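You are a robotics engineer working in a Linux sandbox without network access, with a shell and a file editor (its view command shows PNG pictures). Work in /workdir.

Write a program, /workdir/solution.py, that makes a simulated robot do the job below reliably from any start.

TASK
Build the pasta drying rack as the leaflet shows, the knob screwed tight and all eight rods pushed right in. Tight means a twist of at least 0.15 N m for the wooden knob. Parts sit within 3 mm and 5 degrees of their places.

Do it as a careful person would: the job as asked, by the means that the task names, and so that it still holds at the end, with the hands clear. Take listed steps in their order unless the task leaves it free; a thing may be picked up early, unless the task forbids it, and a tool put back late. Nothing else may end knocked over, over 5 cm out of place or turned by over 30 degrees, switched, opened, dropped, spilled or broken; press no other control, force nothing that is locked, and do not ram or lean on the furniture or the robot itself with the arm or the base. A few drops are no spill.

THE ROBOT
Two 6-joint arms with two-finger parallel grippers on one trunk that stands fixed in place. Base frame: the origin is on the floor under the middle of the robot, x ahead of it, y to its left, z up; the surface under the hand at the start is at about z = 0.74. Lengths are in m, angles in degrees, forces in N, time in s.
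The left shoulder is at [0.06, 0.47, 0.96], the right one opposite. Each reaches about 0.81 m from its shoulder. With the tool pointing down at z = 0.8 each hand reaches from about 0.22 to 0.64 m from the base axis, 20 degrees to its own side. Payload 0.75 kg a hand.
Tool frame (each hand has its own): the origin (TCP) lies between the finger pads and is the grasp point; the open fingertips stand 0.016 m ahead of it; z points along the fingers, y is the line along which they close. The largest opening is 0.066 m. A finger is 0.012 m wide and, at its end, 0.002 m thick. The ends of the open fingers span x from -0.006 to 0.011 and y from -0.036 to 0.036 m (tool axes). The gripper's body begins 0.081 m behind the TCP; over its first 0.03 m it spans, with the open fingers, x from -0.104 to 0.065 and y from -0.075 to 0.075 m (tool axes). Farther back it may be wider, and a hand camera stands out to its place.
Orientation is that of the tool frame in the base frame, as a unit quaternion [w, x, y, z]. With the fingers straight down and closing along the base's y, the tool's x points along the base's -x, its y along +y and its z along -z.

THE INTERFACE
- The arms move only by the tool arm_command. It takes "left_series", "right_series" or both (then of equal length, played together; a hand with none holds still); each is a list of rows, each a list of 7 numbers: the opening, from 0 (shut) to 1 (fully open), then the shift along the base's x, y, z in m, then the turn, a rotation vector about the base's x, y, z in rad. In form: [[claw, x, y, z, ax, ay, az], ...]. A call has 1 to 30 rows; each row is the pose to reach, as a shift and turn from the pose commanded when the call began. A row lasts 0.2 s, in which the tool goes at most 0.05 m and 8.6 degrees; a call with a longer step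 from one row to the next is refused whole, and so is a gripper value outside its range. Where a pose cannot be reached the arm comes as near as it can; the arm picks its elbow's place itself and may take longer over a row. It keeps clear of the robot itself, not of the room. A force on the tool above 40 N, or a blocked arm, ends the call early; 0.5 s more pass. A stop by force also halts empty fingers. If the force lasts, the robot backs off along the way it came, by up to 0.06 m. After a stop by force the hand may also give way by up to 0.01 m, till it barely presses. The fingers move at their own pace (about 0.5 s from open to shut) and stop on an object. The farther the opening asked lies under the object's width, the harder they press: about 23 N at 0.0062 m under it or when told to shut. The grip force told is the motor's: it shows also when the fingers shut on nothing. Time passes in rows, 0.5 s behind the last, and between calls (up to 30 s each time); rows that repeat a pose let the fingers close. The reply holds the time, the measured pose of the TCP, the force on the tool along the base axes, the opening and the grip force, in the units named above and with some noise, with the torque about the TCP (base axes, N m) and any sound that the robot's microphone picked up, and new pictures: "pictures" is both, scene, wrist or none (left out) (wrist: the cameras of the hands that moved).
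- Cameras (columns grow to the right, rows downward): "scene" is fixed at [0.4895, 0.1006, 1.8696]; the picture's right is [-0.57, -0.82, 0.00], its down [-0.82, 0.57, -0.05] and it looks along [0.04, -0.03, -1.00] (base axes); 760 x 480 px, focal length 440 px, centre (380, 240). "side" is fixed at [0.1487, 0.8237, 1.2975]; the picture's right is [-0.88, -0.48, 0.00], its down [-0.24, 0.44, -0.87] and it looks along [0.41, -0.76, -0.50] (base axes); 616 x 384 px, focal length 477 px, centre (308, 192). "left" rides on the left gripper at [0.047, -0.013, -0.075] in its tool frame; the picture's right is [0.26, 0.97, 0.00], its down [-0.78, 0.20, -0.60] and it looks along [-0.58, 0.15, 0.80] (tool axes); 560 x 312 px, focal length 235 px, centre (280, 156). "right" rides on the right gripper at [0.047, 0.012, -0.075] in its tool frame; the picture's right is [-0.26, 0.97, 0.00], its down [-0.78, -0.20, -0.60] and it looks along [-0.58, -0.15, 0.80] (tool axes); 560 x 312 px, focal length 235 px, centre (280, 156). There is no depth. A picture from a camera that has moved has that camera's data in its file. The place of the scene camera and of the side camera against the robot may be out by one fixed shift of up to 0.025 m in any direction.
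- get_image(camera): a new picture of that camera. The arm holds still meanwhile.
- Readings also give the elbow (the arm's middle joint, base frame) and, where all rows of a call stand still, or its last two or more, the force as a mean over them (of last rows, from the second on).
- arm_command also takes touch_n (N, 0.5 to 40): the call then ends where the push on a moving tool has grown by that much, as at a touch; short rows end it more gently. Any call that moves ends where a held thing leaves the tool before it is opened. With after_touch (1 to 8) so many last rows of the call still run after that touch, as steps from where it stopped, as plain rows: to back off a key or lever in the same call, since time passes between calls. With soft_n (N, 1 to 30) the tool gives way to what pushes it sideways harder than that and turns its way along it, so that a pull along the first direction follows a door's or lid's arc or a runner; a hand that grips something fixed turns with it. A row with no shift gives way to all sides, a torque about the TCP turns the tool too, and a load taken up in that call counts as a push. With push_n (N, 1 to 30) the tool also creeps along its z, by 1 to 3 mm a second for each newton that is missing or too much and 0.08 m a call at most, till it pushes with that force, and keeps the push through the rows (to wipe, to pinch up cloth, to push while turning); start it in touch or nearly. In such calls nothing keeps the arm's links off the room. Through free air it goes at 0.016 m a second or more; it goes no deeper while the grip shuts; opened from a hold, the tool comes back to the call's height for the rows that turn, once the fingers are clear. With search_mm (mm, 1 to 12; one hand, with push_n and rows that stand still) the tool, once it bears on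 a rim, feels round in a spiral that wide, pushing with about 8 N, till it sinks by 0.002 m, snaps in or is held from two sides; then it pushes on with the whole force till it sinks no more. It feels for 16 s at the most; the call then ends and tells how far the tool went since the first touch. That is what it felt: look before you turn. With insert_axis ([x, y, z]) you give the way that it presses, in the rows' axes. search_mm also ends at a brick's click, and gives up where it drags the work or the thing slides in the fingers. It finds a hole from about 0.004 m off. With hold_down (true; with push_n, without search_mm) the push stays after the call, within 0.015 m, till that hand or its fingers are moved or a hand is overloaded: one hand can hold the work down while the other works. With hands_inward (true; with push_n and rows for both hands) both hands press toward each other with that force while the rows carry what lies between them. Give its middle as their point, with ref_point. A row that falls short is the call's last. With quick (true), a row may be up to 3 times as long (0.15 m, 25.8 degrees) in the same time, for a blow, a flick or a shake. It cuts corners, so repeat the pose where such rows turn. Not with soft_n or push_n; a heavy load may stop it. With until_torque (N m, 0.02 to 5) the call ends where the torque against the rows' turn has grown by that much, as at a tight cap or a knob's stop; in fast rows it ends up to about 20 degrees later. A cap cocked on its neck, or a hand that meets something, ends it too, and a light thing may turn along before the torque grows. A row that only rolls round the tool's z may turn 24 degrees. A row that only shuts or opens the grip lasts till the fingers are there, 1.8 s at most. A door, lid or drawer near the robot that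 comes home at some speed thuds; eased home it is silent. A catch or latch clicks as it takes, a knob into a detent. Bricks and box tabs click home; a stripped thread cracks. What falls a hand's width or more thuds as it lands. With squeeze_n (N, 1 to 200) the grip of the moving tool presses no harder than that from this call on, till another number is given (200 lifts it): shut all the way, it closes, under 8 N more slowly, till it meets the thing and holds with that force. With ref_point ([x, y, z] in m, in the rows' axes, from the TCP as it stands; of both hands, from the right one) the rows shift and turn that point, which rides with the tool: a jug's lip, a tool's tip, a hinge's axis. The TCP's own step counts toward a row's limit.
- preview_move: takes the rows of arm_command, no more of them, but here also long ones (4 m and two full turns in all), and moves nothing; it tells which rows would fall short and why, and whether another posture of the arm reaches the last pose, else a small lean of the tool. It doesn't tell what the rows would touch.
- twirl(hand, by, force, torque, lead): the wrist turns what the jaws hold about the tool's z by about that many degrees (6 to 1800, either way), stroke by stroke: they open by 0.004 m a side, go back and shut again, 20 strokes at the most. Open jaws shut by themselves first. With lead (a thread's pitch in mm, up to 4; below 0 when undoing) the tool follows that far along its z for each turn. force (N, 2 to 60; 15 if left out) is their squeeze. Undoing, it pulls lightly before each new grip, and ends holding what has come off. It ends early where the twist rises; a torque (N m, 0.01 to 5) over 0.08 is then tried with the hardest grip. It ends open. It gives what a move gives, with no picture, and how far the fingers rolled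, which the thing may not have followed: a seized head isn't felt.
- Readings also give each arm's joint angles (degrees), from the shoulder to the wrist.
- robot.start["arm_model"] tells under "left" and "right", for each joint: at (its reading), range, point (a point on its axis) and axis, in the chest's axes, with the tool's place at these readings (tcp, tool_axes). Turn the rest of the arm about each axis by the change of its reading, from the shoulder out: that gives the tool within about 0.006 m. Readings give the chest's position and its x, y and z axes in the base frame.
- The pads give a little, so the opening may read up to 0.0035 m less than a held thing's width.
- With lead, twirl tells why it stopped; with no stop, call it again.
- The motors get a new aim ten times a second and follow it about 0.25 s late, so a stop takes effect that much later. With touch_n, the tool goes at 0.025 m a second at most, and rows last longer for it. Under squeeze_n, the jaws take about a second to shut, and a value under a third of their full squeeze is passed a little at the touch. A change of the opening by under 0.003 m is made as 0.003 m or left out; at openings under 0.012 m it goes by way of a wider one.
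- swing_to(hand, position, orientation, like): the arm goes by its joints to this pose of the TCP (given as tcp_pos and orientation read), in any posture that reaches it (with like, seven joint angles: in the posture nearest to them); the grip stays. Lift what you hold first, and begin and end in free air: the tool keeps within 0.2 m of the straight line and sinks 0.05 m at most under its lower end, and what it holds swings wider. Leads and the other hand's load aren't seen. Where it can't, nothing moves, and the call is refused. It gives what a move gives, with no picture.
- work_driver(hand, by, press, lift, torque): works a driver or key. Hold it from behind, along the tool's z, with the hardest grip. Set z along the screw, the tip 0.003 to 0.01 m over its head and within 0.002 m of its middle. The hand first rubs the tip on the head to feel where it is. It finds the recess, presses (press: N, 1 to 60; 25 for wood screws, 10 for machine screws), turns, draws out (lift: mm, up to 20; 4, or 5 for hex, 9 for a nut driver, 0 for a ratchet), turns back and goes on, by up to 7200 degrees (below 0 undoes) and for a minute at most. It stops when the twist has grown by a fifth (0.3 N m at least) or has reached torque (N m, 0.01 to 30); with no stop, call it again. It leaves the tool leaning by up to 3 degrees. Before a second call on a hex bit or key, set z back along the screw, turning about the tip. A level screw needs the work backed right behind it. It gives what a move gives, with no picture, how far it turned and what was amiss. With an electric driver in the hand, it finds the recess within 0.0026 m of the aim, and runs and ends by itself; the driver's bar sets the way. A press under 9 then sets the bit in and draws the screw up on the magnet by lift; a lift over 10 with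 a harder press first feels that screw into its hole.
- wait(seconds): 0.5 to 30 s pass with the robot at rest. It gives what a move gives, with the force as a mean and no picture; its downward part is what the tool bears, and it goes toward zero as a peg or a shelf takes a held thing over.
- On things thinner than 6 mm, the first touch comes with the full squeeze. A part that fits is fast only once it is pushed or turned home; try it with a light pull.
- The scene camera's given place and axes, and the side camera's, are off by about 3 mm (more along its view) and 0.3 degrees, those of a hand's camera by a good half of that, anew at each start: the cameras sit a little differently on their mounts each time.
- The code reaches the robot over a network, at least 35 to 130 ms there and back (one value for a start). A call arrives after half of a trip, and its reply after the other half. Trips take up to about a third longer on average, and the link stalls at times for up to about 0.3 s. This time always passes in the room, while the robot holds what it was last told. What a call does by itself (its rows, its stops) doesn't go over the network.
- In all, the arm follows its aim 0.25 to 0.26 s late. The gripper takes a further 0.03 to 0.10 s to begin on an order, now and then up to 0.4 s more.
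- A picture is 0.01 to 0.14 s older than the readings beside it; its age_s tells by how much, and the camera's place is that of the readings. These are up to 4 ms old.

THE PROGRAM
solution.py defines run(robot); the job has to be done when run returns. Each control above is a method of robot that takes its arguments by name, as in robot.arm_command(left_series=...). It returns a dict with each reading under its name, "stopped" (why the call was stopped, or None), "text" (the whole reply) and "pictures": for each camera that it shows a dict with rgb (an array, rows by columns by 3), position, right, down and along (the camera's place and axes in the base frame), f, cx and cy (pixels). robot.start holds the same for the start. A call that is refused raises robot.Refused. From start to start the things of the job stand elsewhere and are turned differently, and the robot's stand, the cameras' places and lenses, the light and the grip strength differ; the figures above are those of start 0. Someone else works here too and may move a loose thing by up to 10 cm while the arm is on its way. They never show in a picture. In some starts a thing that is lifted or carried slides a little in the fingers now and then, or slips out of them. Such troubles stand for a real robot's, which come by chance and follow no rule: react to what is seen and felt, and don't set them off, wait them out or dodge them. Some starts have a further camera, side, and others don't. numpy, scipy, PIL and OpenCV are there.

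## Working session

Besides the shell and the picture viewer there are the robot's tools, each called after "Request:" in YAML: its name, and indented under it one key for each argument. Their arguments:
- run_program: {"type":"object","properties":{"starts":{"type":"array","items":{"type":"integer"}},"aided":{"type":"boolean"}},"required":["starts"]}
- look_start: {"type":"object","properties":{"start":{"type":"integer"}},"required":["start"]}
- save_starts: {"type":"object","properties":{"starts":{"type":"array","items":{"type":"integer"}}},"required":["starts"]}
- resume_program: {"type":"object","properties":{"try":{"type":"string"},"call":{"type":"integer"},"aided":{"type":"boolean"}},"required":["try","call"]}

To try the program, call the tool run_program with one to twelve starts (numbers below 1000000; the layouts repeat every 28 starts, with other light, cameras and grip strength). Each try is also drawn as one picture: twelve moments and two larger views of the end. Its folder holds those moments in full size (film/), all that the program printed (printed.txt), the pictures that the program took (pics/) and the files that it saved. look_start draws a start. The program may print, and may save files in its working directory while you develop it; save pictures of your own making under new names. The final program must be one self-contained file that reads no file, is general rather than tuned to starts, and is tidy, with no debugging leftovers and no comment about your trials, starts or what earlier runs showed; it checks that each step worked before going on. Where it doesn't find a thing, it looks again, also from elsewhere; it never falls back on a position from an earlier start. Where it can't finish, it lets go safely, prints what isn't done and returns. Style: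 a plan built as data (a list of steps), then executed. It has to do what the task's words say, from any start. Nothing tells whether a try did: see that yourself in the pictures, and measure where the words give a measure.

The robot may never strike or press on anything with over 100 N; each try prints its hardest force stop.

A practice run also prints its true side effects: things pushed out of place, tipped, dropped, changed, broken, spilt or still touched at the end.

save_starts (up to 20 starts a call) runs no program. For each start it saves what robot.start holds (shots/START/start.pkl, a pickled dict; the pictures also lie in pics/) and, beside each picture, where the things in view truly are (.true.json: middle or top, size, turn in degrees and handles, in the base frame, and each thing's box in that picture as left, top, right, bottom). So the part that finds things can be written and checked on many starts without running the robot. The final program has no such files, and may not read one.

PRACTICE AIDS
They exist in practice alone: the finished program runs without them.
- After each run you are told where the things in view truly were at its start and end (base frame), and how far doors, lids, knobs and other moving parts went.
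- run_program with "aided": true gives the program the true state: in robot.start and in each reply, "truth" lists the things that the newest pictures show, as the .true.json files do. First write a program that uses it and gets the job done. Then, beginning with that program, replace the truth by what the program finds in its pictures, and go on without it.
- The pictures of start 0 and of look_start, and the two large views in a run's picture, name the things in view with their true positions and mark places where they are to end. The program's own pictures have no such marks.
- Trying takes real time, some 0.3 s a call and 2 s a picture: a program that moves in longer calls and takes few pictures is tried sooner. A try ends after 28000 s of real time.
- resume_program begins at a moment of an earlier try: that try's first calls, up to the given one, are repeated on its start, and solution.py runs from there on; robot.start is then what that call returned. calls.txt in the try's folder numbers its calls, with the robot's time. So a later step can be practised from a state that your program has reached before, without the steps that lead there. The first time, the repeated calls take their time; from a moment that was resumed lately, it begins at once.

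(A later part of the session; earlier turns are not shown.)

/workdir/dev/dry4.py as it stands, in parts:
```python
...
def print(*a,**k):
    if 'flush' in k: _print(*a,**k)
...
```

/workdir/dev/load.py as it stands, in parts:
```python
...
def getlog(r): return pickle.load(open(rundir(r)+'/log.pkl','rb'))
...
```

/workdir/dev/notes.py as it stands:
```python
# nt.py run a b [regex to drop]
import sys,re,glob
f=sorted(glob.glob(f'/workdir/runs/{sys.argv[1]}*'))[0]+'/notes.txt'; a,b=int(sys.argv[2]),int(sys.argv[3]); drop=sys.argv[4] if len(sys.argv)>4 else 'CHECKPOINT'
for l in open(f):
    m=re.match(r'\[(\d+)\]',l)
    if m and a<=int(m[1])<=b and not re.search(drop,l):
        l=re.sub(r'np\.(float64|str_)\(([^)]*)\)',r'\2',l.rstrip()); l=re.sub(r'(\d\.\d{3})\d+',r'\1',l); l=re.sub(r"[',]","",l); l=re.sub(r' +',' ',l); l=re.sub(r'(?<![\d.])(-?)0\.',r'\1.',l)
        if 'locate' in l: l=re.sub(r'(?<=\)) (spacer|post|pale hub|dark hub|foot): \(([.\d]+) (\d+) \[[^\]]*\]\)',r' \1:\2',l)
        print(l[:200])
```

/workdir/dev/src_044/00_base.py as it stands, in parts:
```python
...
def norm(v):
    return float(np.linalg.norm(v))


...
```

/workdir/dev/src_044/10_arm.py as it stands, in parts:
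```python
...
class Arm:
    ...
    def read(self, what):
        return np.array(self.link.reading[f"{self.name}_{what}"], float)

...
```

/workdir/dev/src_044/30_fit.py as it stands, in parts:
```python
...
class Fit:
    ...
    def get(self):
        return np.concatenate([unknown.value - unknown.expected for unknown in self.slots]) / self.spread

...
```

```bash
cd /workdir; python3 dev/notes.py 044_start343 0 3000 'CHECKPOINT|settle|lasting|search|scrutinise |review' 2>/dev/null | awk '/STEP push rod 2 into the pale/{f=1} f{print; n++} n>42{exit}' | cut -c1-190
```

```text
[420] STEP push rod 2 into the pale hub 810.0 104
[420] fetch rod 8 .0 right [ -8.35 -. -22.26] 20
[425] rest rest 2 [.1 -.3 -.3 .1 -.1 .0] {rod 7: .94 rod 8: .89 rod 5: .73 rod 6: .89}
[425] locate [right] 1.5 {rod 8: (.9 70 [.7 -.4 .3 -.0 .0 .0]) rod 5: (.78 35 [.5 .2 -.0 -.0 -.0 -.2]) rod 6: (.9 38 [.1 .2 .1 .0 .0 -.1]) rod 7: (.95 34 [.1 .1 .1 .0 .0 .0])}
[425] ends rod 8 0 .0 False
[427] locate [right] 1.5 {rod 8: (.91 73 [-.6 -.6 .4 .0 .0 -.1]) rod 5: (.67 16 [-.3 -.7 .0 -.0 -.0 .1]) rod 6: (.91 32 [-.2 -.5 .2 .0 .0 -.1]) rod 7: (.96 28 [-.2 -.5 .2 .0 .0 .1])}
[427] ends rod 8 0 .0 False
[429] locate [right] .7 {rod 8: (.89 76 [.3 -.0 -.2 -.0 -.0 -.0]) rod 5: (.15 0 [.0 .0 -.0 -.0 -.0 -.0]) rod 6: (.72 16 [-.0 -.0 .2 -.0 -.0 -.1]) rod 7: (.95 20 [-.1 -.3 .2 .0 .0 -.0])}
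[430] closed rod 8 10.7 33.6 [.89 .65 .21] ([.432 -.17 .76] -115.0 90)
[432] locate [right] 1.0 {rod 8: (.71 31 [-.1 .7 .5 -.0 -.1 -.0])}
[434] vantage left 1.4 ([.0 .0 .0] 78 10 180 .3 False)
[439] locate [right left] 1 {rod 8: (.4 62 [-.4 .1 2.4 .1 -2.6 .3]) pale hub:.86 dark hub:.77 spacer:.78 knob: (.63 15 [-.2 .5 -.1 .0 .4 .0]) post:.88 foot:.94}
[439] locate [right left] 4 {rod 8: (.34 54 [-.0 .0 -.7 .2 .2 .5]) pale hub:.87 dark hub:.78 spacer:.83 knob: (.65 16 [-.2 .5 -.0 .0 .1 .0]) post:.87 foot:.95}
[439] locate [right left] 9 {rod 8: (.37 64 [-14.3 .1 11.9 .1 .1 .2]) pale hub:.87 dark hub:.78 spacer:.75 knob: (.27 4 [-.4 .4 -8.4 -.0 -.1 .0]) post:.9 foot:.95}
[441] locate [right left] 1 {rod 8: (.4 61 [1.0 -.0 2.1 -.0 -2.3 -.1]) pale hub:.86 dark hub:.77 spacer:.81 knob: (.74 16 [-.2 .5 -.1 .1 .9 .0]) post:.87 foot:.93}
[441] locate [right left] 4 {rod 8: (.45 71 [-3.3 .3 3.5 .3 -2.6 .9]) pale hub:.88 dark hub:.78 spacer:.83 knob: (.34 8 [-.3 .3 4.0 -.7 -.1 .0]) post:.89 foot:.95}
[441] locate [right left] 9 {rod 8: (.42 55 [-6.9 .0 2.9 .2 -18.1 .4]) pale hub:.91 dark hub:.77 spacer:.82 knob: (.53 5 [-.2 .3 -14.6 .8 .6 .0]) post:.9 foot:.95}
[441] TROUBLE the rod 8 and its place are not both to be seen
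[451] vantage left 1.6 ([.0 .0 .0] 78 10 180 .3 False)
[457] locate [right left] 1 {rod 8: (.38 59 [1.3 .4 1.6 .3 -.2 1.0]) pale hub:.87 dark hub:.81 spacer:.83 knob: (.69 15 [-.2 .4 -.0 -.1 .3 .0]) post:.91 foot:.95}
[457] locate [right left] 4 {rod 8: (.37 57 [4.9 .3 2.9 .2 -2.0 .6]) pale hub:.87 dark hub:.81 spacer:.78 knob: (.72 15 [-.2 .4 .1 -.1 .3 .0]) post:.91 foot:.94}
[457] locate [right left] 9 {rod 8: (.37 56 [2.1 .4 .7 .3 -2.7 .9]) pale hub:.87 dark hub:.82 spacer:.75 knob: (.55 11 [-.0 .4 -1.4 -.0 .0 .0]) post:.94 foot:.95}
[459] locate [right left] 1 {rod 8: (.37 59 [.1 -.1 1.6 .0 -.1 .0]) pale hub:.88 dark hub:.79 spacer:.84 knob: (.79 21 [-.2 .4 -.1 -.0 -.2 .0]) post:.88 foot:.94}
[459] locate [right left] 4 {rod 8: (.37 57 [-6.1 .0 2.7 .0 -4.7 .1]) pale hub:.9 dark hub:.8 spacer:.84 knob: (.79 21 [-.2 .4 .1 -.0 -.2 .0]) post:.87 foot:.96}
[459] locate [right left] 9 {rod 8: (.31 49 [.1 -.0 -1.3 -.0 .2 -.0]) pale hub:.88 dark hub:.8 spacer:.84 knob: (.8 20 [-.2 .4 .3 .0 -.1 .0]) post:.88 foot:.96}
[459] TROUBLE the rod 8 and its place are not both to be seen
[469] vantage left 3.8 ([.0 .0 .3] 93 9 232 .0 False)
[475] locate [right left] 1 {rod 8: (.21 30 [.1 -.1 .5 -.0 .1 -.0]) pale hub:.72 dark hub:.78 spacer:.8 knob: (.87 3 [-.4 .4 .1 -.0 -.0 .0]) post:.8 foot:.92}
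[475] locate [right left] 4 {rod 8: (.22 32 [-1.1 -.0 1.2 .1 3.4 .2]) pale hub:.72 dark hub:.78 spacer:.79 knob: (.87 3 [-.4 .4 .1 -.0 -.0 .0]) post:.79 foot:.92}
[475] locate [right left] 9 {rod 8: (.29 43 [4.3 -.3 20.7 -.0 -7.9 -.1]) pale hub:.71 dark hub:.78 spacer:.79 knob: (.87 3 [-.4 .4 .2 -.0 -.0 .0]) post:.79 foot:.92}
[477] locate [right left] 1 {rod 8: (.2 29 [-.4 -.2 -1.2 .0 -.3 .1]) pale hub:.7 dark hub:.77 spacer:.81 knob: (.86 3 [-.3 .3 .0 .0 -.0 .0]) post:.81 foot:.93}
[477] locate [right left] 4 {rod 8: (.3 43 [-6.4 -.1 -9.3 .0 -5.2 .1]) pale hub:.75 dark hub:.77 spacer:.79 knob: (.21 1 [-.4 .4 -6.5 -.1 -.2 .0]) post:.85 foot:.93}
[477] locate [right left] 9 {rod 8: (.3 45 [2.0 -.1 13.8 .1 -7.6 .3]) pale hub:.71 dark hub:.77 spacer:.8 knob: (.86 3 [-.3 .3 .4 -.0 -.1 .0]) post:.78 foot:.93}
[477] TROUBLE the rod 8 and its place are not both to be seen
[482] put down rod 8 [ .43 -.17 .76] 90 ([.272 -.047 .932] 164.0 78)
[490] fetch rod 8 .4 right [-17.32 -. -29.59] 35
[494] rest rest 2 [-1.5 4.5 -.3 -.0 .1 .0] {rod 7: .23 rod 8: .65 rod 5: .25 rod 6: .2}
[494] locate [right] 1.5 {rod 8: (.64 52 [2.1 4.0 .0 .0 .0 .1]) rod 5: (.26 16 [1.2 2.5 -.2 -.0 -.0 -.5]) rod 6: (.2 14 [.6 -2.1 .1 -.0 -.0 -.5]) rod 7: (.26 19 [-.5 -.5 -.0 .0 .0 .6])}
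[494] locate [right] 4 {rod 8: (.64 54 [-2.0 5.9 -.1 .0 .0 .1]) rod 5: (.43 29 [8.3 -1.9 .0 -.0 -.0 -7.0]) rod 6: (.5 32 [-2.8 -21.1 .2 -.0 -.0 -8.8]) rod 7: (.23 20 [7.5 2.8 -.0 .0 .0 3.8])
[494] ends rod 8 -19 1.3 False
[496] locate [right] 1.5 {rod 8: (.63 60 [-1.7 -.0 -.4 .0 .0 .5]) rod 5: (.31 15 [.6 1.3 -.2 -.0 -.0 -.4]) rod 6: (.28 16 [-.1 .0 .0 -.0 -.0 -.3]) rod 7: (.24 15 [-.6 -.9 -.1 .0 .0 -1.2])}
[496] locate [right] 4 {rod 8: (.65 60 [-4.6 1.3 -.3 .0 .0 .6]) rod 5: (.59 28 [-.5 -1.1 .0 -.0 -.1 -6.8]) rod 6: (.81 42 [-8.2 -17.7 .4 -.0 -.0 -7.0]) rod 7: (.18 12 [-.1 -14.4 .2 .0 .0 .1]
[496] ends rod 8 -11 .3 False
```

View /workdir/runs/044_start343/film.png

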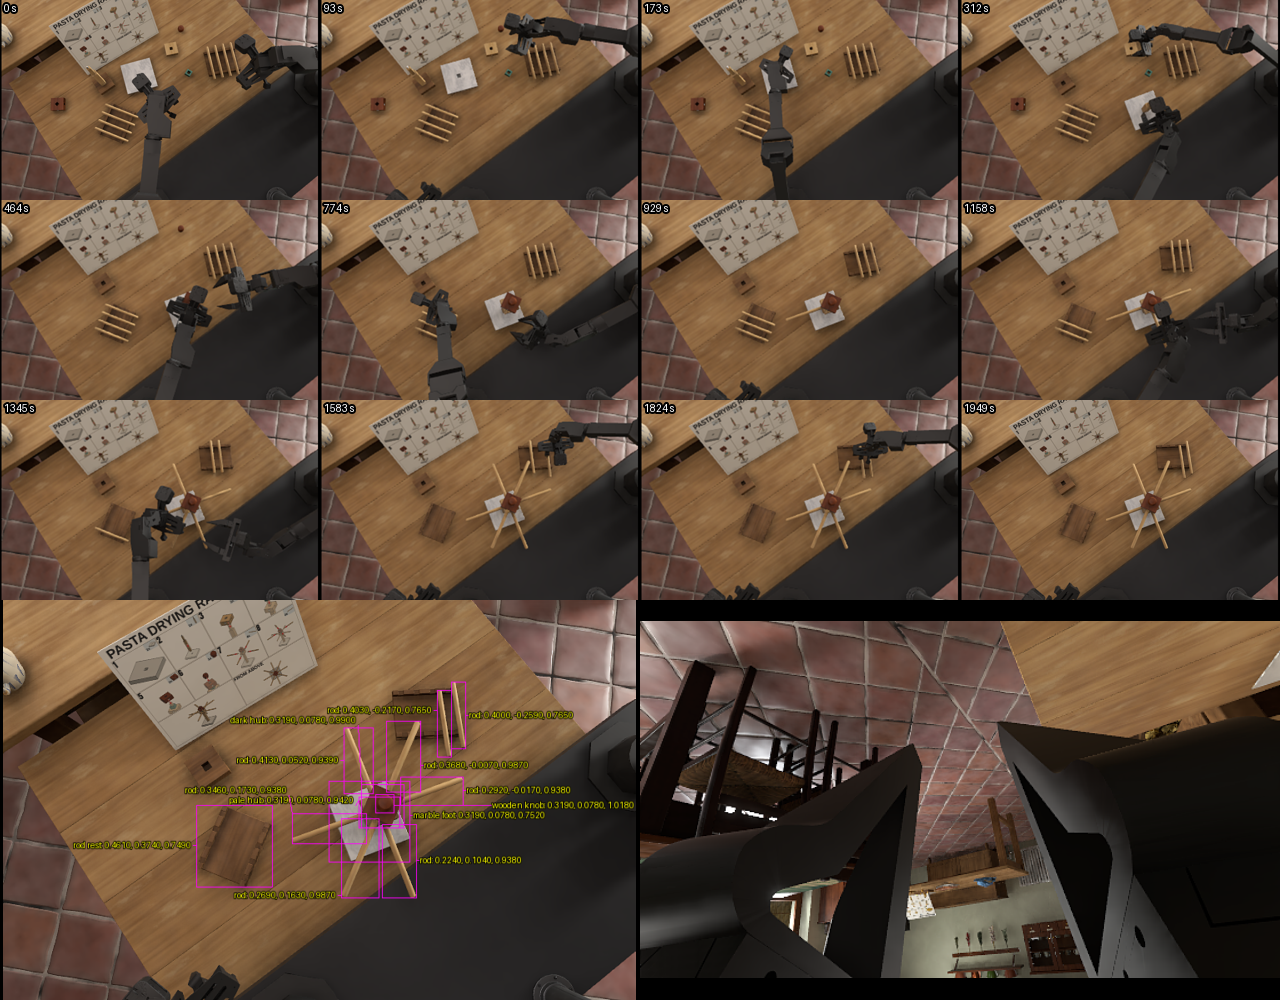

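```bash
cd /workdir/dev; python3 pics.py 044_start343 2 1 432 438 439 475; cd ..; sed -n 1,267p dev/src/30_fit.py | grep -n "class Fit" ; awk '/^class Fit/{f=1} f' dev/src/30_fit.py; python3 - <<'EOF'
exec(open('/workdir/dev/load.py').read())
L=getlog('044_start343')
for i in range(429,440):
    n,k,r=L[i]; p=np.array(r.get('right_tcp_pos',(0,0,0)))
    T=[t for t in r.get('truth',[]) if t['name']=='rod']
    t=min(T,key=lambda t:norm(p-t['centre'])) if T else None
    print(i,n,list(k)[:1],p,r.get('right_opening'),t and (t['centre'],t['tilt'],round(norm(p-t['centre'])*1e3)))
EOF
```

```text
150:class Fit:
class Fit:
    """Finds the unknowns for which the shapes' edges lie on the pictures' edges.

    Each sighting is (view, guess of its camera, [(name, shape, guess of its pose), ...]).
    """

    def __init__(self, sightings):
        self.sightings = sightings
        self.slots, size = {}, 0
        for _, camera, bodies in sightings:
            for guess in [camera] + [body[2] for body in bodies]:
                for unknown, _ in guess.dependence():
                    if unknown not in self.slots:
                        self.slots[unknown] = slice(size, size + len(unknown.spread))
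                        size += len(unknown.spread)
        self.spread = np.concatenate([unknown.spread for unknown in self.slots])
        self.random = np.random.default_rng(0)
        self.match, self.seen, self.score = {}, {}, 0.0

    def get(self):
        return np.concatenate([unknown.value - unknown.expected for unknown in self.slots]) / self.spread

    def put(self, x):
        for unknown, slot in self.slots.items():
            unknown.value = unknown.expected + x[slot] * unknown.spread

    def samples(self, view, camera, bodies, gap):
        """Visible edge points: pixels, normals, their change with the unknowns, body names, points per edge."""
        eye = camera.pose()
        poses = [guess.pose() for _, _, guess in bodies]
        solids = view.solids + [(pose @ at, half) for pose, body in zip(poses, bodies) for at, half in body[1].solids]
        found = []
        for (name, shape, guess), pose in zip(bodies, poses):
            local, ways, counts = shape.outline(pose.local(eye.p), gap / view.f)
            points = pose(local)
            keep = (eye.local(points)[:, 2] > 0.015) & view.shows(view.project(points, eye))
            keep[keep] = ~hidden(eye.p, points[keep], solids)
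            local, ways, counts, seen = local[keep], ways[keep], counts[keep], eye.local(points[keep])
            lens = np.zeros((len(seen), 2, 3))
            lens[:, 0, 0] = lens[:, 1, 1] = 1
            lens[:, :, 2] = -seen[:, :2] / seen[:, 2:]
            lens *= view.f / seen[:, 2, None, None]
            moved = lens @ (eye.R.T @ pose.R)
            by_body = np.concatenate([moved, np.cross(local[:, None], moved)], 2)
            by_camera = -np.concatenate([lens, np.cross(seen[:, None], lens)], 2)
            J = np.zeros((len(seen), 2, len(self.spread)))
            for change, source in ((by_body, guess), (by_camera, camera)):
                for unknown, M in source.dependence():
                    J[..., self.slots[unknown]] += change @ (M * unknown.spread)
            normals = unit(np.einsum("nij,nj->ni", moved, ways))[:, ::-1] * (1, -1)
            found.append((view.project(points[keep], eye), normals, J, np.full(len(seen), name), counts))
        return [np.concatenate(column) for column in zip(*found)]

    def refine(self, reaches=(4, 3, 2, 2)):
        x = self.get()
        for reach in reaches:
            rows = []
            for view, camera, bodies in self.sightings:
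                pixels, normals, J, names, counts = self.samples(view, camera, bodies, 3)
                if len(pixels):
                    slopes = np.einsum("ni,nij->nj", normals, J)
                    rows.append((*view.find_edges(pixels, normals, reach), slopes, names, counts))
            if not rows:
                self.match, self.seen, self.score = {}, {}, -np.inf
                return self
            distance, clarity, J, names, counts = (np.concatenate(column) for column in zip(*rows))
            step, width = np.zeros(len(x)), reach / 3.5
            for _ in range(6):
                trust = (clarity / (1 + ((distance - J @ step) / width) ** 2)) ** 2
                weight = trust / (0.4 * width ** 2 + 0.02 * counts)
                H = J.T @ (J * weight[:, None]) + np.eye(len(x))
                step = np.linalg.solve(H, J.T @ (weight * distance) - x)
            x = x + step
            self.put(x)
        agree = clarity * np.exp(-0.5 * ((distance - J @ step) / 0.7) ** 2)
        self.match = {name: float(agree[names == name].mean()) for name in set(names)}
        self.seen = {name: float(agree[names == name].sum()) for name in set(names)}
        self.score = float((agree - 0.25).sum() - x @ x / 2)
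        doubt = np.linalg.inv(H) * np.outer(self.spread, self.spread)
        for unknown, slot in self.slots.items():
            unknown.doubt = doubt[slot, slot]
        return self

    def candidates(self, count):
        """A few different values of the unknowns that suit the pictures, by a narrowing random search."""
        x0 = self.get()
        parts = [(view, *self.samples(view, camera, bodies, 5)[:3]) for view, camera, bodies in self.sightings]
        parts = [part for part in parts if len(part[1])]
        if not parts:
            return []
        J = np.concatenate([np.einsum("ni,nij->nj", part[2], part[3]) for part in parts])
        gains, axes = np.linalg.eigh(J.T @ J / len(J))
        gains = np.sqrt(np.maximum(gains, 1e-9))
        swarm = self.random.normal(size=(2500, len(x0))) * self.random.uniform(0.3, 1.3, (2500, 1))
        for reach in [r for r in (16, 8, 4) if r < gains[-1]] + [4, 2, 2, 1]:
            score = -(swarm ** 2).sum(1) / 2
            for view, pixels, normals, slope in parts:
                layers = view.edge_map(reach)
                moved = pixels + 0.5 + ((swarm - x0) @ slope.reshape(-1, len(x0)).T).reshape(len(swarm), -1, 2)
                layer = np.round(np.arctan2(normals[:, 1], normals[:, 0]) / (np.pi / 8)).astype(int) % 8
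                score += layers[layer, np.clip(moved[..., 1], 0, layers.shape[1] - 1).astype(int),
                                np.clip(moved[..., 0], 0, layers.shape[2] - 1).astype(int)].sum(1, dtype=np.float32)
            swarm, best = swarm[np.argsort(-score)[:400]], []
            while len(swarm) and len(best) < 24:
                best.append(swarm[0])
                swarm = swarm[np.linalg.norm((swarm - swarm[0]) @ axes * gains, axis=1) > 0.6 * reach + 0.6]
            best = np.array(best)
            jitter = self.random.normal(size=(1200, len(x0))) * np.minimum(0.5, 0.4 * reach / gains) @ axes.T
            swarm = np.vstack([best, best[(len(best) * self.random.random(1200) ** 2).astype(int)] + jitter])
        return list(best[:count])

    def search(self, count=4):
        results = []
        for x in [self.get()] + self.candidates(count):
            self.put(x)
            results.append((self.refine((4, 2.5, 2)).score, self.get()))
        self.put(max(results, key=lambda result: result[0])[1])
        return self.refine((2, 2))
429 get_image ['camera'] [0 0 0] None ([0.431, -0.171, 0.76], 90, 890)
430 arm_command ['right_series'] [ 0.41 -0.16  0.77] 0.0107 ([0.432, -0.17, 0.76], 90, 26)
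431 arm_command ['right_series'] [ 0.41 -0.16  0.82] 0.0107 ([0.432, -0.172, 0.811], 90, 25)
432 get_image ['camera'] [0 0 0] None ([0.415, -0.207, 0.76], 90, 890)
433 arm_command ['left_series'] [ 0.41 -0.16  0.82] 0.0107 ([0.432, -0.171, 0.811], 90, 25)
434 get_image ['camera'] [0 0 0] None ([0.415, -0.207, 0.76], 90, 890)
435 arm_command ['left_series'] [ 0.41 -0.16  0.82] 0.0107 ([0.433, -0.171, 0.812], 90, 26)
436 arm_command ['left_series'] [ 0.41 -0.16  0.82] 0.0107 ([0.433, -0.171, 0.812], 90, 26)
437 arm_command ['right_series'] [ 0.29 -0.03  0.95] 0.0107 ([0.284, -0.05, 0.927], 68, 36)
438 get_image ['camera'] [0 0 0] None ([0.415, -0.207, 0.76], 90, 890)
439 get_image ['camera'] [0 0 0] None ([0.415, -0.207, 0.76], 90, 890)
```

View /workdir/pics/m1.png

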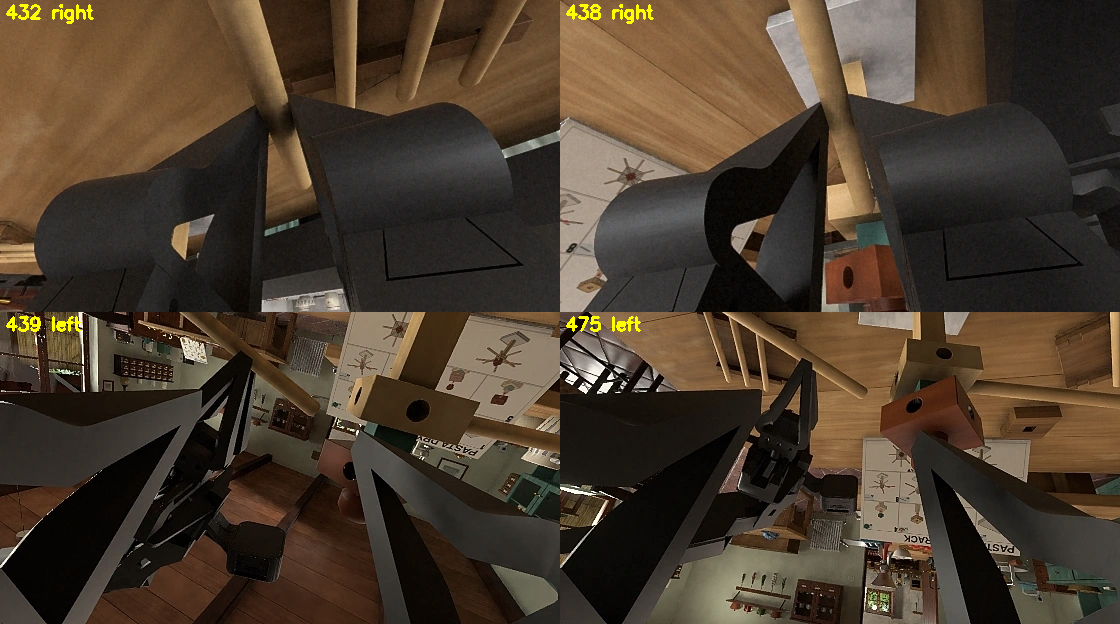

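```bash
cd /workdir; ls; ls dev; wc -l dev/src/*
```

```text
dev
pics
runs
shots
solution.py
start0
armerr.py
ax.py
ax115.pkl
ax119.pkl
ax2.py
cal0.pkl
cal0.py
cal1.py
cal2.pkl
cal2.py
col.py
common.py
creep.py
devlog.py
dims.py
drags.py
drop.py
drop2.py
dry.py
dry2.py
dry3.py
dry4.py
e1.py
e10.py
e11.py
e12.py
e13.py
e14.py
e15.py
e16.py
e17.py
e18.py
e19.py
e2.py
e3.py
e4.py
e5.py
e6.py
e7.py
e8.py
e9.py
e_1.py
e_2.py
e_3.py
ed1.py
ed2.py
ed3.py
ed4.py
ed5.py
ed6.py
ed7.py
ed8.py
entry.py
final.py
fing.pkl
fing.py
fing2.py
fits.py
footz.py
fr.py
fr2.pkl
fr2.py
full.py
head.txt
ins.py
kin0.py
load.py
mk.py
mont.py
notes.py
notes.txt
parts.py
pics.py
posts.pkl
recal.py
recal2.py
rect.py
rep2.sh
replay.py
repsum.py
rods.py
slid.py
src
src_033
src_034
src_035
src_036
src_037
src_038
src_039
src_040
src_041
src_042
src_043
src_044
src_ctx4
src_ctx6
src_ctx8
src_ctx9
sub.py
sv.py
sv2.py
t1.py
t10.py
t11.py
t12.py
t13.py
t14.py
t15.py
t16.py
t17.py
t18.py
t19.py
t2.py
t20.py
t21.py
t3.py
t30.py
t31.py
t32.py
t33.py
t34.py
t35.py
t36.py
t37.py
t38.py
t39.py
t4.py
t40.py
t41.py
t42.py
t43.py
t44.py
t5.py
t6.py
t7.py
t8.py
t9.py
tab.py
tumb.py
v0.py
zoom.py
   116 dev/src/00_base.py
   255 dev/src/10_arm.py
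   155 dev/src/20_shapes.py
   267 dev/src/30_fit.py
   180 dev/src/35_space.py
   294 dev/src/40_world.py
   138 dev/src/45_search.py
   106 dev/src/50_calibrate.py
   169 dev/src/55_lookout.py
   309 dev/src/60_hands.py
   423 dev/src/65_join.py
   321 dev/src/70_rack.py
     4 dev/src/90_run.py
  2737 total
```

```bash
cd /workdir; cat dev/src/65_join*
```

```text
# ---------------------------------------------------------------- taking things and putting them together

ALIGNED = 0.0008
SEATED = 0.0015
PECKS = np.array([(0, 0), (0.5, 0), (-1.2, 0), (0.8, 0.8), (0.8, -0.8)]) / 1000
SHORTFALLS = {"rod": 0.002, "knob": 0.003}


class Hands:
    """Picking, putting down and joining, each under the cameras' eyes."""

    def __init__(self, world):
        self.world, self.planner, self.lookout = world, Planner(world), Lookout(world)

    def holds(self, arm, thing):
        return 0.68 * WIDTHS[thing.kind] < arm.opening < WIDTHS[thing.kind] + 0.004

    def take(self, arm, thing, grasp, witnesses=()):
        """Closes the fingers on the thing."""
        world = self.world
        arm.set_opening(open_for(thing))
        if not world.space(arm, [thing]).rate(pick_tools(thing, grasp), 0):
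            world.park(world.other(arm))
        beside = [rod for rod in world.all("rod") if thing.kind == "rod" and rod is not thing and not rod.missing
                  and rod.carrier is thing.carrier and norm(rod.pose.p - thing.pose.p) < 0.15]
        for back in (STAND_OFF, 0.028, 0):
            rated = world.space(arm, [thing]).rate(pick_tools(thing, grasp), -0.003)
            if not rated:
                raise Trouble(f"the fingers have no room at the {thing.name}")
            if back == STAND_OFF:
                world.travel(arm, rated[1][0])
            else:
                arm.settle(before(thing, thing.pose @ grasp, back), 0.003 if back else 0.0013, tries=2 if back else 3)
            views = [world.look(arm.name)]
            for rest in world.all("rest"):
                if back == STAND_OFF and thing in world.rods_on(rest):
                    world.see_rest(views[0], rest)
            if world.see(views, [thing], [*beside, *witnesses], (1.5, 4) if back else (0.7,)):
                if back and thing.kind == "rod" and thing.carrier is None:
                    world.find_ends(views, thing)
            elif back == STAND_OFF:
                thing.missing = thing.carrier is None
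                raise Trouble(f"the {thing.name} is not where it was")
        if abs(arm.pose.local((thing.pose @ grasp).p)[1]) > 0.0018:
            arm.settle(thing.pose @ grasp, 0.0013, tries=2)
        if thing.astray:
            tips = arm.pose([(x, 0, 0.016) for x in (-0.006, 0.006)])[:, 2].min()
            floor = max(TABLE, underside(thing, arm.pose((0, 0, GRIP_DEPTH))))
            arm.press(arm.target.shifted((floor - 0.005 - tips) * UP))
        arm.set_opening(0)
        note("closed", thing.name, round(arm.opening * 1e3, 1), arm.read("gripper_force"), arm.pose.local((thing.pose @ grasp).p) * 1e3, truth_of(world, thing.name))
        if not self.holds(arm, thing):
            arm.set_opening(open_for(thing))
            raise Trouble(f"the fingers did not close on the {thing.name}")
        thing.hand_over(arm)
        thing.place = squared(thing.kind, thing.place)

    def pick(self, arm, thing, grasp):
        self.take(arm, thing, grasp)
        arm.glide(arm.target.shifted(0.05 * UP), 0.006)
        self.world.see([self.world.look(arm.name)], [thing])

    def let_go(self, arm, thing, carrier=None, seat=None):
        arm.set_opening(open_for(thing))
        thing.hand_over(carrier, seat)
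        arm.glide(backed(arm.target, 0.042), 0.008)

    def put_down(self, arm, thing, near, shunned=(), suits=lambda place: True):
        """Sets the held thing on a free place of the table, one that suits if there is any."""
        ways, others = itertools.tee(self.planner.set_downs(arm, thing, near, shunned))
        way = next((way for way in ways if suits(way[1])), None) or next(others, None)
        if way is None:
            raise Trouble(f"there is no place to put the {thing.name} down")
        joint, seat, chain = way
        note("put down", thing.name, seat.p, round(seat.lean / DEG), truth_of(self.world, thing.name))
        self.world.travel(arm, chain[0])
        arm.glide(joint.tool(seat, thing.place.inv(), 0.002), 0.005)
        arm.press(arm.target, -3 * UP)
        self.let_go(arm, thing)
        thing.place, thing.tumbled = seat, thing.tumbled or bool(seat.lean > 0.1)
        if thing.tumbled and thing.kind in SMALL_PARTS:
            thing.missing = not self.lookout.scrutinise(thing)
            if thing.missing:
                raise Trouble(f"the {thing.name} did not stay where it was put")

    def pull(self, arm, thing, tools, ways):
        """Moves the hooked fingers through the poses, but no farther than the thing comes along."""
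        _, down, pull = HOOKING[thing.kind]
        arm.press(arm.target, -down * UP)
        for tool, way in zip(tools, ways):
            arm.press(tool, pull * way - down * UP, 0.005)
            lag = arm.pose.p - arm.target.p
            note("dragged", tool.p, lag * 1e3, truth_of(self.world, thing.name))
            if norm(lag) > 0.028 or lag[2] < -0.007:
                break

    def drag(self, thing, points, arm, first):
        """Slides a thing through the points, with the shut fingertips in its hole."""
        world, least = self.world, 0.75 if thing.kind == "foot" else 0.5
        world.park(world.other(arm))
        arm.set_opening(FULL_OPENING)
        world.travel(arm, first)
        seen = world.see([world.look(arm.name)], [thing], wides=(2, 5))
        if not seen or level_distance(thing.pose.p, points[0]) > 0.015:
            thing.missing = True
            raise Trouble(f"the {thing.name} is not where it was")
        tools = hook_tools(arm, thing, [thing.pose.p, *points[1:]]) or hook_tools(arm, thing, points)
        arm.set_opening(0)
        arm.settle(tools[0].shifted(0.018 * UP), 0.001, -UP)
        try:
            arm.press(tools[0])
            if world.see([world.look(arm.name)], [thing], wides=(2,), least=least):
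                self.pull(arm, thing, tools[1:], unit(np.diff(points, axis=0)))
        finally:
            thing.place = Pose(arm.pose((0, 0, 0.019)) * (1, 1, 0) + thing.pose.p[2] * UP, thing.pose.R)
            arm.press(arm.pose)
            arm.glide(before(thing, arm.pose, 0.07))
            arm.set_opening(FULL_OPENING)
        thing.missing = not world.see([world.look(arm.name)], [thing], wides=(5, 15), least=least)
        if thing.missing:
            raise Trouble(f"the {thing.name} did not come along")

    def draw_near(self, thing):
        """Slides a hub that is too far off to be gripped to where it can be."""
        world, planner, pose = self.world, self.planner, thing.pose
        others = bulk_of(other for other in world.things.values() if other is not thing)
        room, angles = min(0.018, clearance(bulk_of([thing]), others) - 0.003), (0, 20, -20, 40, -40, 60, -60)
        for length, angle, arm in itertools.product((0.06, 0.09, 0.13), angles, world.arms.values()):
            way = rz(angle * DEG) @ unit((arm.chain.shoulder - pose.p) * (1, 1, 0))
            points = np.linspace(pose.p, pose.p + length * way, 4)
            swept = [box for point in points[1:] for box in placed(Pose(point, pose.R), thing.shape.bulk)]
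            how = clearance(swept, others) > room and planner.drag(thing, points)
            if how and planner.grasp_at(thing, Pose(points[-1], pose.R), None, [arm], 3.0):
                return self.drag(thing, points, *how)
        raise Trouble(f"the {thing.name} is out of reach")

    def shift(self, thing, near, shunned=(), suits=lambda place: True, arms=()):
        """Moves a loose thing to another place on the table, with one of the arms if they can."""
        free = self.world.free_arms()
        choice = self.planner.grasp(thing, None, [arm for arm in free if arm in arms], 12.0)
        choice = choice or self.planner.grasp(thing, None, free)
        if choice:
            self.pick(choice[1], thing, choice[2])
            self.put_down(choice[1], thing, near, shunned, suits)
        elif thing.kind in HOOKING:
            self.draw_near(thing)
        else:
            thing.missing = True
            raise Trouble(f"the {thing.name} is out of reach")

    def watch(self, arm, thing, joint, wides=(1.0, 4.0), earlier=()):
        """Updates the thing and its joint from both hands' cameras; gives the views if both were seen."""
        world = self.world
        for old in (earlier, ()):
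            views = [world.look(each.name) for each in (arm, world.other(arm))]
            if world.see([*views, *old], [thing], joint.witnesses, wides, witnessed=True):
                return views
        return []

    def post_hands(self, arm, joint, shown, postures, former_eye=None):
        """Sends the arm to the last of its postures, and the other hand to where it sees the joint and each
        (shape, pose, spot) while the arm is in the first."""
        world, watcher, witness = self.world, self.world.other(arm), joint.witnesses[0]
        watcher.set_opening(FULL_OPENING)
        shown = [*shown, (witness.shape, witness.pose, joint.opening)]
        for _ in range(2):
            q = self.planner.vantage(watcher, joint, shown, postures + [arm.aim], former_eye)
            if q is None:
                world.park(watcher)
            else:
                world.travel(watcher, q)
            posted = watcher.aim
            world.travel(arm, postures[-1])
            if watcher.aim is posted:
                break

    def present(self, arm, thing, joint, former_eye=None):
        """Brings the held thing near its joint, and the other hand to watch; gives its seat."""
        world, grasp = self.world, thing.place.inv()
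        seated = self.planner.seat(world.space(arm, [thing], open_for(thing), other_at=[]), joint, grasp, least=-0.003)
        if not seated:
            self.put_down(arm, thing, thing.pose.p)
            raise Trouble(f"the {thing.name} has to be held in another way")
        _, seat, chain = seated
        near = joint.tool(seat, grasp, joint.depth + 0.004)
        spots = [joint.opening] + [joint.opening - ROD_LENGTH * joint.inward] * joint.level
        shown = [(thing.shape, near @ thing.place, spot) for spot in spots]
        self.post_hands(arm, joint, shown, [arm.solve(near), *chain[::-1]], former_eye)
        return seat

    def align(self, arm, thing, joint, seat, offset, earlier):
        """Brings the held thing's tip to just before the mouth; gives the joint as it will lie under the push."""
        for look in range(4):
            was = joint.opening
            views = self.watch(arm, thing, joint, (1, 4, 9), earlier)
            if not views:
                raise Trouble(f"the {thing.name} and its place are not both to be seen")
            if not joint.level and level_distance(was, joint.opening) > 0.02:
                raise Trouble(f"the {joint.carrier.name} has been moved")
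            if joint.level and look == 0:
                self.world.find_ends(views, thing)
                earlier = earlier + views[:1]
            course = joint.course(offset)
            short, aside, slant = course.misfit(thing, seat)
            note("misfit", round((short - course.depth) * 1e3, 1), round(aside * 1e3, 1), round(slant / DEG, 1), round(joint.misfit(thing, seat)[0] * 1e3), truth_of(self.world, thing.name), truth_of(self.world, "post"))
            aligned = short < course.depth + 0.008 and aside < ALIGNED * (1 + look / 4) and slant < 1.2 * DEG
            if aligned or joint.level and joint.contains(thing, seat):
                break
            gap = 0.004 if aside < 0.009 and slant < 6 * DEG else 0.02
            tool = course.tool(seat, thing.place.inv(), course.depth + gap)
            arm.settle(tool, ALIGNED, course.inward, thing.place(joint.tip(seat)), 3)
        return course

    def lower(self, arm, thing, joint, seat, radius):
        """Lowers the thing a little way in, feeling round if it bears on the rim; tells whether it went in."""
        reach = min(joint.depth, 0.008)
        aim, enough = joint.tool(seat, thing.place.inv(), joint.depth - reach), joint.depth - reach / 2
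        arm.press(aim, pace=0.002)
        for step in range(1, 8):
            short, aside, slant = joint.misfit(thing, seat)
            note("enter", step, True, round((short - joint.depth) * 1e3, 1), round(aside * 1e3, 1), round(slant / DEG, 1), truth_of(self.world, thing.name))
            if short < enough and aside < 0.004 or aside > 0.002 + radius or step == 7:
                break
            side = radius * (step > 1) * rz(step * 2.4)[:, 0]
            arm.press(aim.swung(joint.opening, (2, -2, 0)[step % 3] * DEG * UP).shifted(side), -3 * UP, 0.002)
        if short > joint.depth - 0.0012 or aside > 0.004:
            return False
        arm.press(aim, -4 * UP)
        seen = self.watch(arm, thing, joint, (2.0, 5.0))
        short, aside, slant = joint.misfit(thing, seat)
        note("entered", bool(seen), round((short - joint.depth) * 1e3, 1), round(aside * 1e3, 1), round(slant / DEG, 1), truth_of(self.world, thing.name))
        return short < enough and (thing.kind == "knob" or bool(seen) and slant < (4 + self.planner.whim) * DEG)

    def press_down(self, arm, thing, joint, seat):
        """Pushes the entered thing down to the end of its way."""
        home = joint.tool(seat, thing.place.inv())
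        arm.press(home)
        for force, twist in ((5, 0), (9, 1.5), (13, -1.5)):
            arm.press(home.swung(joint.opening, twist * DEG * UP), -force * UP)
            note("pushed", force, np.array(joint.misfit(thing, seat)) * (1e3, 1e3, 1 / DEG), truth_of(self.world, thing.name))
            if joint.misfit(thing, seat)[0] < SEATED or thing.kind == "knob":
                break
        arm.press(arm.pose)

    def draw_back(self, arm, thing, seat, course, gap):
        """Takes the held thing's tip back to that far before the mouth."""
        arm.press(arm.target.shifted((course.misfit(thing, seat)[0] - course.depth - gap) * course.inward))

    def feed(self, arm, rod, joint, seat, course):
        """Pushes the rod's tip past the mouth, never so far that the foot tips much; tells whether it went in."""
        rod.entered, short, aside = True, joint.depth - 0.005, np.zeros(3)
        for _ in range(3):
            arm.press(course.tool(seat, rod.place.inv(), short).shifted(aside), pace=0.002)
            if not self.watch(arm, rod, joint, (2.0, 4.0)):
                break
            miss = rod.pose(joint.tip(seat)) - joint.opening
            note("enter", _ + 0, True, round(-miss @ joint.inward * 1e3, 1), round(norm(np.cross(miss, joint.inward)) * 1e3, 1), round(miss[2] * 1e3, 1), round(joint.beyond(course) * 1e3, 1), truth_of(self.world, rod.name), truth_of(self.world, "post"))
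            if norm(np.cross(miss, joint.inward)) > 0.006:
                break
            if miss @ joint.inward > 0.003:
                return True
            if miss @ joint.inward < -0.001 and joint.beyond(course) > 0:
                rod.place = rod.place.shifted(-(miss @ joint.inward) * joint.inward @ arm.pose.R)
                break
            aside = aside - miss + joint.inward * (miss @ joint.inward)
            short -= np.clip(0.004 - joint.beyond(course), 0, 0.004)
        self.draw_back(arm, rod, seat, course, 0.0)
        seen = self.watch(arm, rod, joint, (2.0, 6.0))
        note("eased", bool(seen), np.array(joint.misfit(rod, seat)) * (1e3, 1e3, 1 / DEG), truth_of(self.world, rod.name), truth_of(self.world, "post"))
        return bool(seen) and joint.contains(rod, seat)

    def push_in(self, arm, rod, joint, seat, course, upright):
        """Pushes the rod to the bottom of its hole and eases the post back upright; tells whether it was in."""
        rod.entered, beyond, across = True, 0.002, np.cross(UP, course.inward)
        for pitch in (0, 1.5, -1.5, 0):
            tool = course.tool(seat, rod.place.inv(), -beyond)
            arm.press(tool.swung(course.carrier.pose(joint.mouth), pitch * DEG * across), pace=0.002)
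            self.watch(arm, rod, joint, (2.0, 4.0))
            note("pushed", np.array(joint.misfit(rod, seat)) * (1e3, 1e3, 1 / DEG), round(joint.beyond(course) * 1e3, 1), truth_of(self.world, rod.name), truth_of(self.world, "post"))
            if joint.misfit(rod, seat)[0] < 0.0008 and joint.beyond(course) > -0.001:
                break
            beyond += np.clip(0.002 - joint.beyond(course), 0, 0.004)
        short, aside, _ = joint.misfit(rod, seat)
        if short > 0.008 or aside > 0.0045:
            return False
        rod.place = rod.place.shifted(min(short, 0) * joint.inward @ arm.pose.R)
        hub = upright.towards(course.carrier.pose, 0.45)
        arm.press((hub @ seat @ rod.place.inv()).swung(hub(joint.mouth), -DEG * across), pace=0.0015)
        return True

    def push_home(self, arm, thing, joint, seat, course, upright):
        if joint.level:
            return self.push_in(arm, thing, joint, seat, course, upright)
        self.press_down(arm, thing, joint, seat)
        return True

    def release(self, arm, thing, joint, seat):
        self.let_go(arm, thing, joint.carrier, seat)
        thing.place = seat

    def back_out(self, arm, thing, joint, seat, course):
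        """Takes the held thing clear of the joint, or leaves it in there if the arm cannot."""
        try:
            self.draw_back(arm, thing, seat, course, 0.023)
        except Trouble:
            if joint.contains(thing, seat):
                self.release(arm, thing, joint, seat)
            raise
        finally:
            thing.entered = False

    def insert(self, arm, thing, joint):
        """Puts the held thing in; the post, and whatever does not go in at once, is watched from two sides in turn."""
        seat, earlier = self.present(arm, thing, joint), []
        for peck in PECKS:
            if peck.any() or thing.kind == "post":
                earlier = [self.world.look(self.world.other(arm).name)]
                seat = self.present(arm, thing, joint, earlier[0].camera.p)
            course = self.align(arm, thing, joint, seat, peck * (1 + self.planner.whim) + (0.0005, 0), earlier)
            upright, inside = joint.carrier.pose, False
            with contextlib.suppress(Trouble):
                if joint.level:
                    inside = self.feed(arm, thing, joint, seat, course)
                else:
                    inside = self.lower(arm, thing, joint, seat, 0.001 + norm(peck))
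                inside = inside and self.push_home(arm, thing, joint, seat, course, upright)
            if inside or not self.holds(arm, thing):
                return self.release(arm, thing, joint, seat)
            self.back_out(arm, thing, joint, seat, course)
        raise Trouble(f"the {thing.name} does not go in")

    def measure(self, thing, joint, arm, allowed):
        """How far a joined thing is short of home, or None if it is not there, and whether that is clear to see.

        Unless it is seen to be within the allowed shortfall, it is looked at again from elsewhere.
        """
        world, views, short, clear = self.world, [], None, False
        for watcher in [None] + sorted(world.arms.values(), key=lambda each: norm(each.chain.shoulder - thing.pose.p)):
            if watcher:
                arm = world.other(watcher)
                world.park(arm)
                spot = thing.pose.p - joint.inward * ROD_LENGTH / 2 if joint.level else joint.opening
                self.post_hands(arm, joint, [(thing.shape, thing.pose, spot)], [arm.aim])
            new = [world.look(each.name) for each in ([watcher] if watcher else [arm, world.other(arm)])]
            if world.see(new + views, [thing], joint.witnesses, (2.0, 6.0), witnessed=True):
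                views = new + views
                clear = not joint.level or world.gauge(new, thing) or world.gauge(views, thing)
                short = joint.misfit(thing, thing.seat)[0]
                note("shortfall", thing.name, np.array(joint.misfit(thing, thing.seat)) * (1e3, 1e3, 1 / DEG), clear, truth_of(self.world, thing.name), truth_of(self.world, joint.carrier.name))
                if clear and short < allowed:
                    break
        return short, clear

    def regrip(self, thing, joint, to_draw_out=False):
        """Takes hold of a joined thing again; gives the arm."""
        arms, joint, grasp = self.world.arms.values(), copy.copy(joint), self.planner.grasp
        joint.seats = [thing.seat]
        choice = grasp(thing, joint, arms, 8.0) or grasp(thing, joint if to_draw_out else None, arms)
        if not choice:
            raise Trouble(f"the {thing.name} cannot be reached in its place")
        _, arm, grasp = choice
        chain = self.world.space(arm, [thing], open_for(thing), other_at=[]).rate(pick_tools(thing, grasp), -0.003)[1]
        arm.set_opening(open_for(thing))
        self.post_hands(arm, joint, [(thing.shape, thing.pose, joint.opening)], chain[::-1])
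        self.take(arm, thing, grasp, joint.witnesses)
        return arm

    def take_out(self, rod, joint, suits):
        """Draws a rod out of its hub and lays it down."""
        seat, arm = rod.seat, self.regrip(rod, joint, to_draw_out=True)
        self.back_out(arm, rod, joint, seat, joint)
        self.put_down(arm, rod, joint.opening - 0.3 * joint.inward, suits=suits)

    def reseat(self, thing, joint):
        """Pushes a joined thing home; gives the arm that did it."""
        seat, arm = thing.seat, self.regrip(thing, joint)
        try:
            self.push_home(arm, thing, joint, seat, joint.course(), joint.carrier.pose)
        finally:
            self.release(arm, thing, joint, seat)
        return arm

    def confirm(self, thing, joint, arm):
        """Makes sure that the joined thing is there and home."""
        for pushes in range(3):
            doubts = pushes + self.planner.whim
            allowed = SHORTFALLS.get(thing.kind, SEATED) + 0.0004 * min(doubts, 3)
            short, clear = self.measure(thing, joint, arm, allowed)
            if short is None or short > joint.depth - 0.001:
                thing.lose()
                raise Trouble(f"the {thing.name} is not in its place")
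            if short < allowed and (clear or doubts):
                return
            arm = self.reseat(thing, joint)
        raise Trouble(f"the {thing.name} does not go right home")

    def fetch(self, things, joint, arms):
        """Picks up one of the things in a grasp that suits the joint, after moving it to a better place if need be."""
        planner, both_arms, long = self.planner, self.world.arms.values(), things[0].kind in ("post", "rod")
        for limit in np.array([9.0, 16.0, 30.0, 30.0, 30.0][long:]) + 2 * planner.whim:
            for thing in things:
                choice = planner.grasp(thing, joint, arms, 5.0) or planner.grasp(thing, joint, both_arms, limit)
                if choice:
                    note("fetch", thing.name, round(float(choice[0]), 1), choice[1].name, choice[2].p * 1e3, round(180 - (thing.pose @ choice[2]).lean / DEG))
                    self.pick(choice[1], thing, choice[2])
                    return thing
            thing = things[planner.random.integers(min(len(things), 2))]
            if limit >= 30 or not long:
                note("shift", thing.name)
                self.shift(thing, joint.carrier.pose.p * (1, 0.5, 0) + (0.12, 0, TABLE),
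                           suits=lambda place: planner.grasp_at(thing, place, joint, arms, 16.0), arms=arms)
        raise Trouble(f"the {thing.name} cannot be held in a way that suits its place")

    def join(self, things, joint, arms):
        """Puts one of the things into the joint, or goes on with one that is held or there."""
        thing = next((thing for thing in things if thing.carrier is not None), None) or self.fetch(things, joint, arms)
        arm = thing.arm
        if arm:
            checkpoint(self.world, thing.name + " picked")
            self.insert(arm, thing, joint)
        self.confirm(thing, joint, arm or self.world.nearest_arm(thing.pose.p))
```

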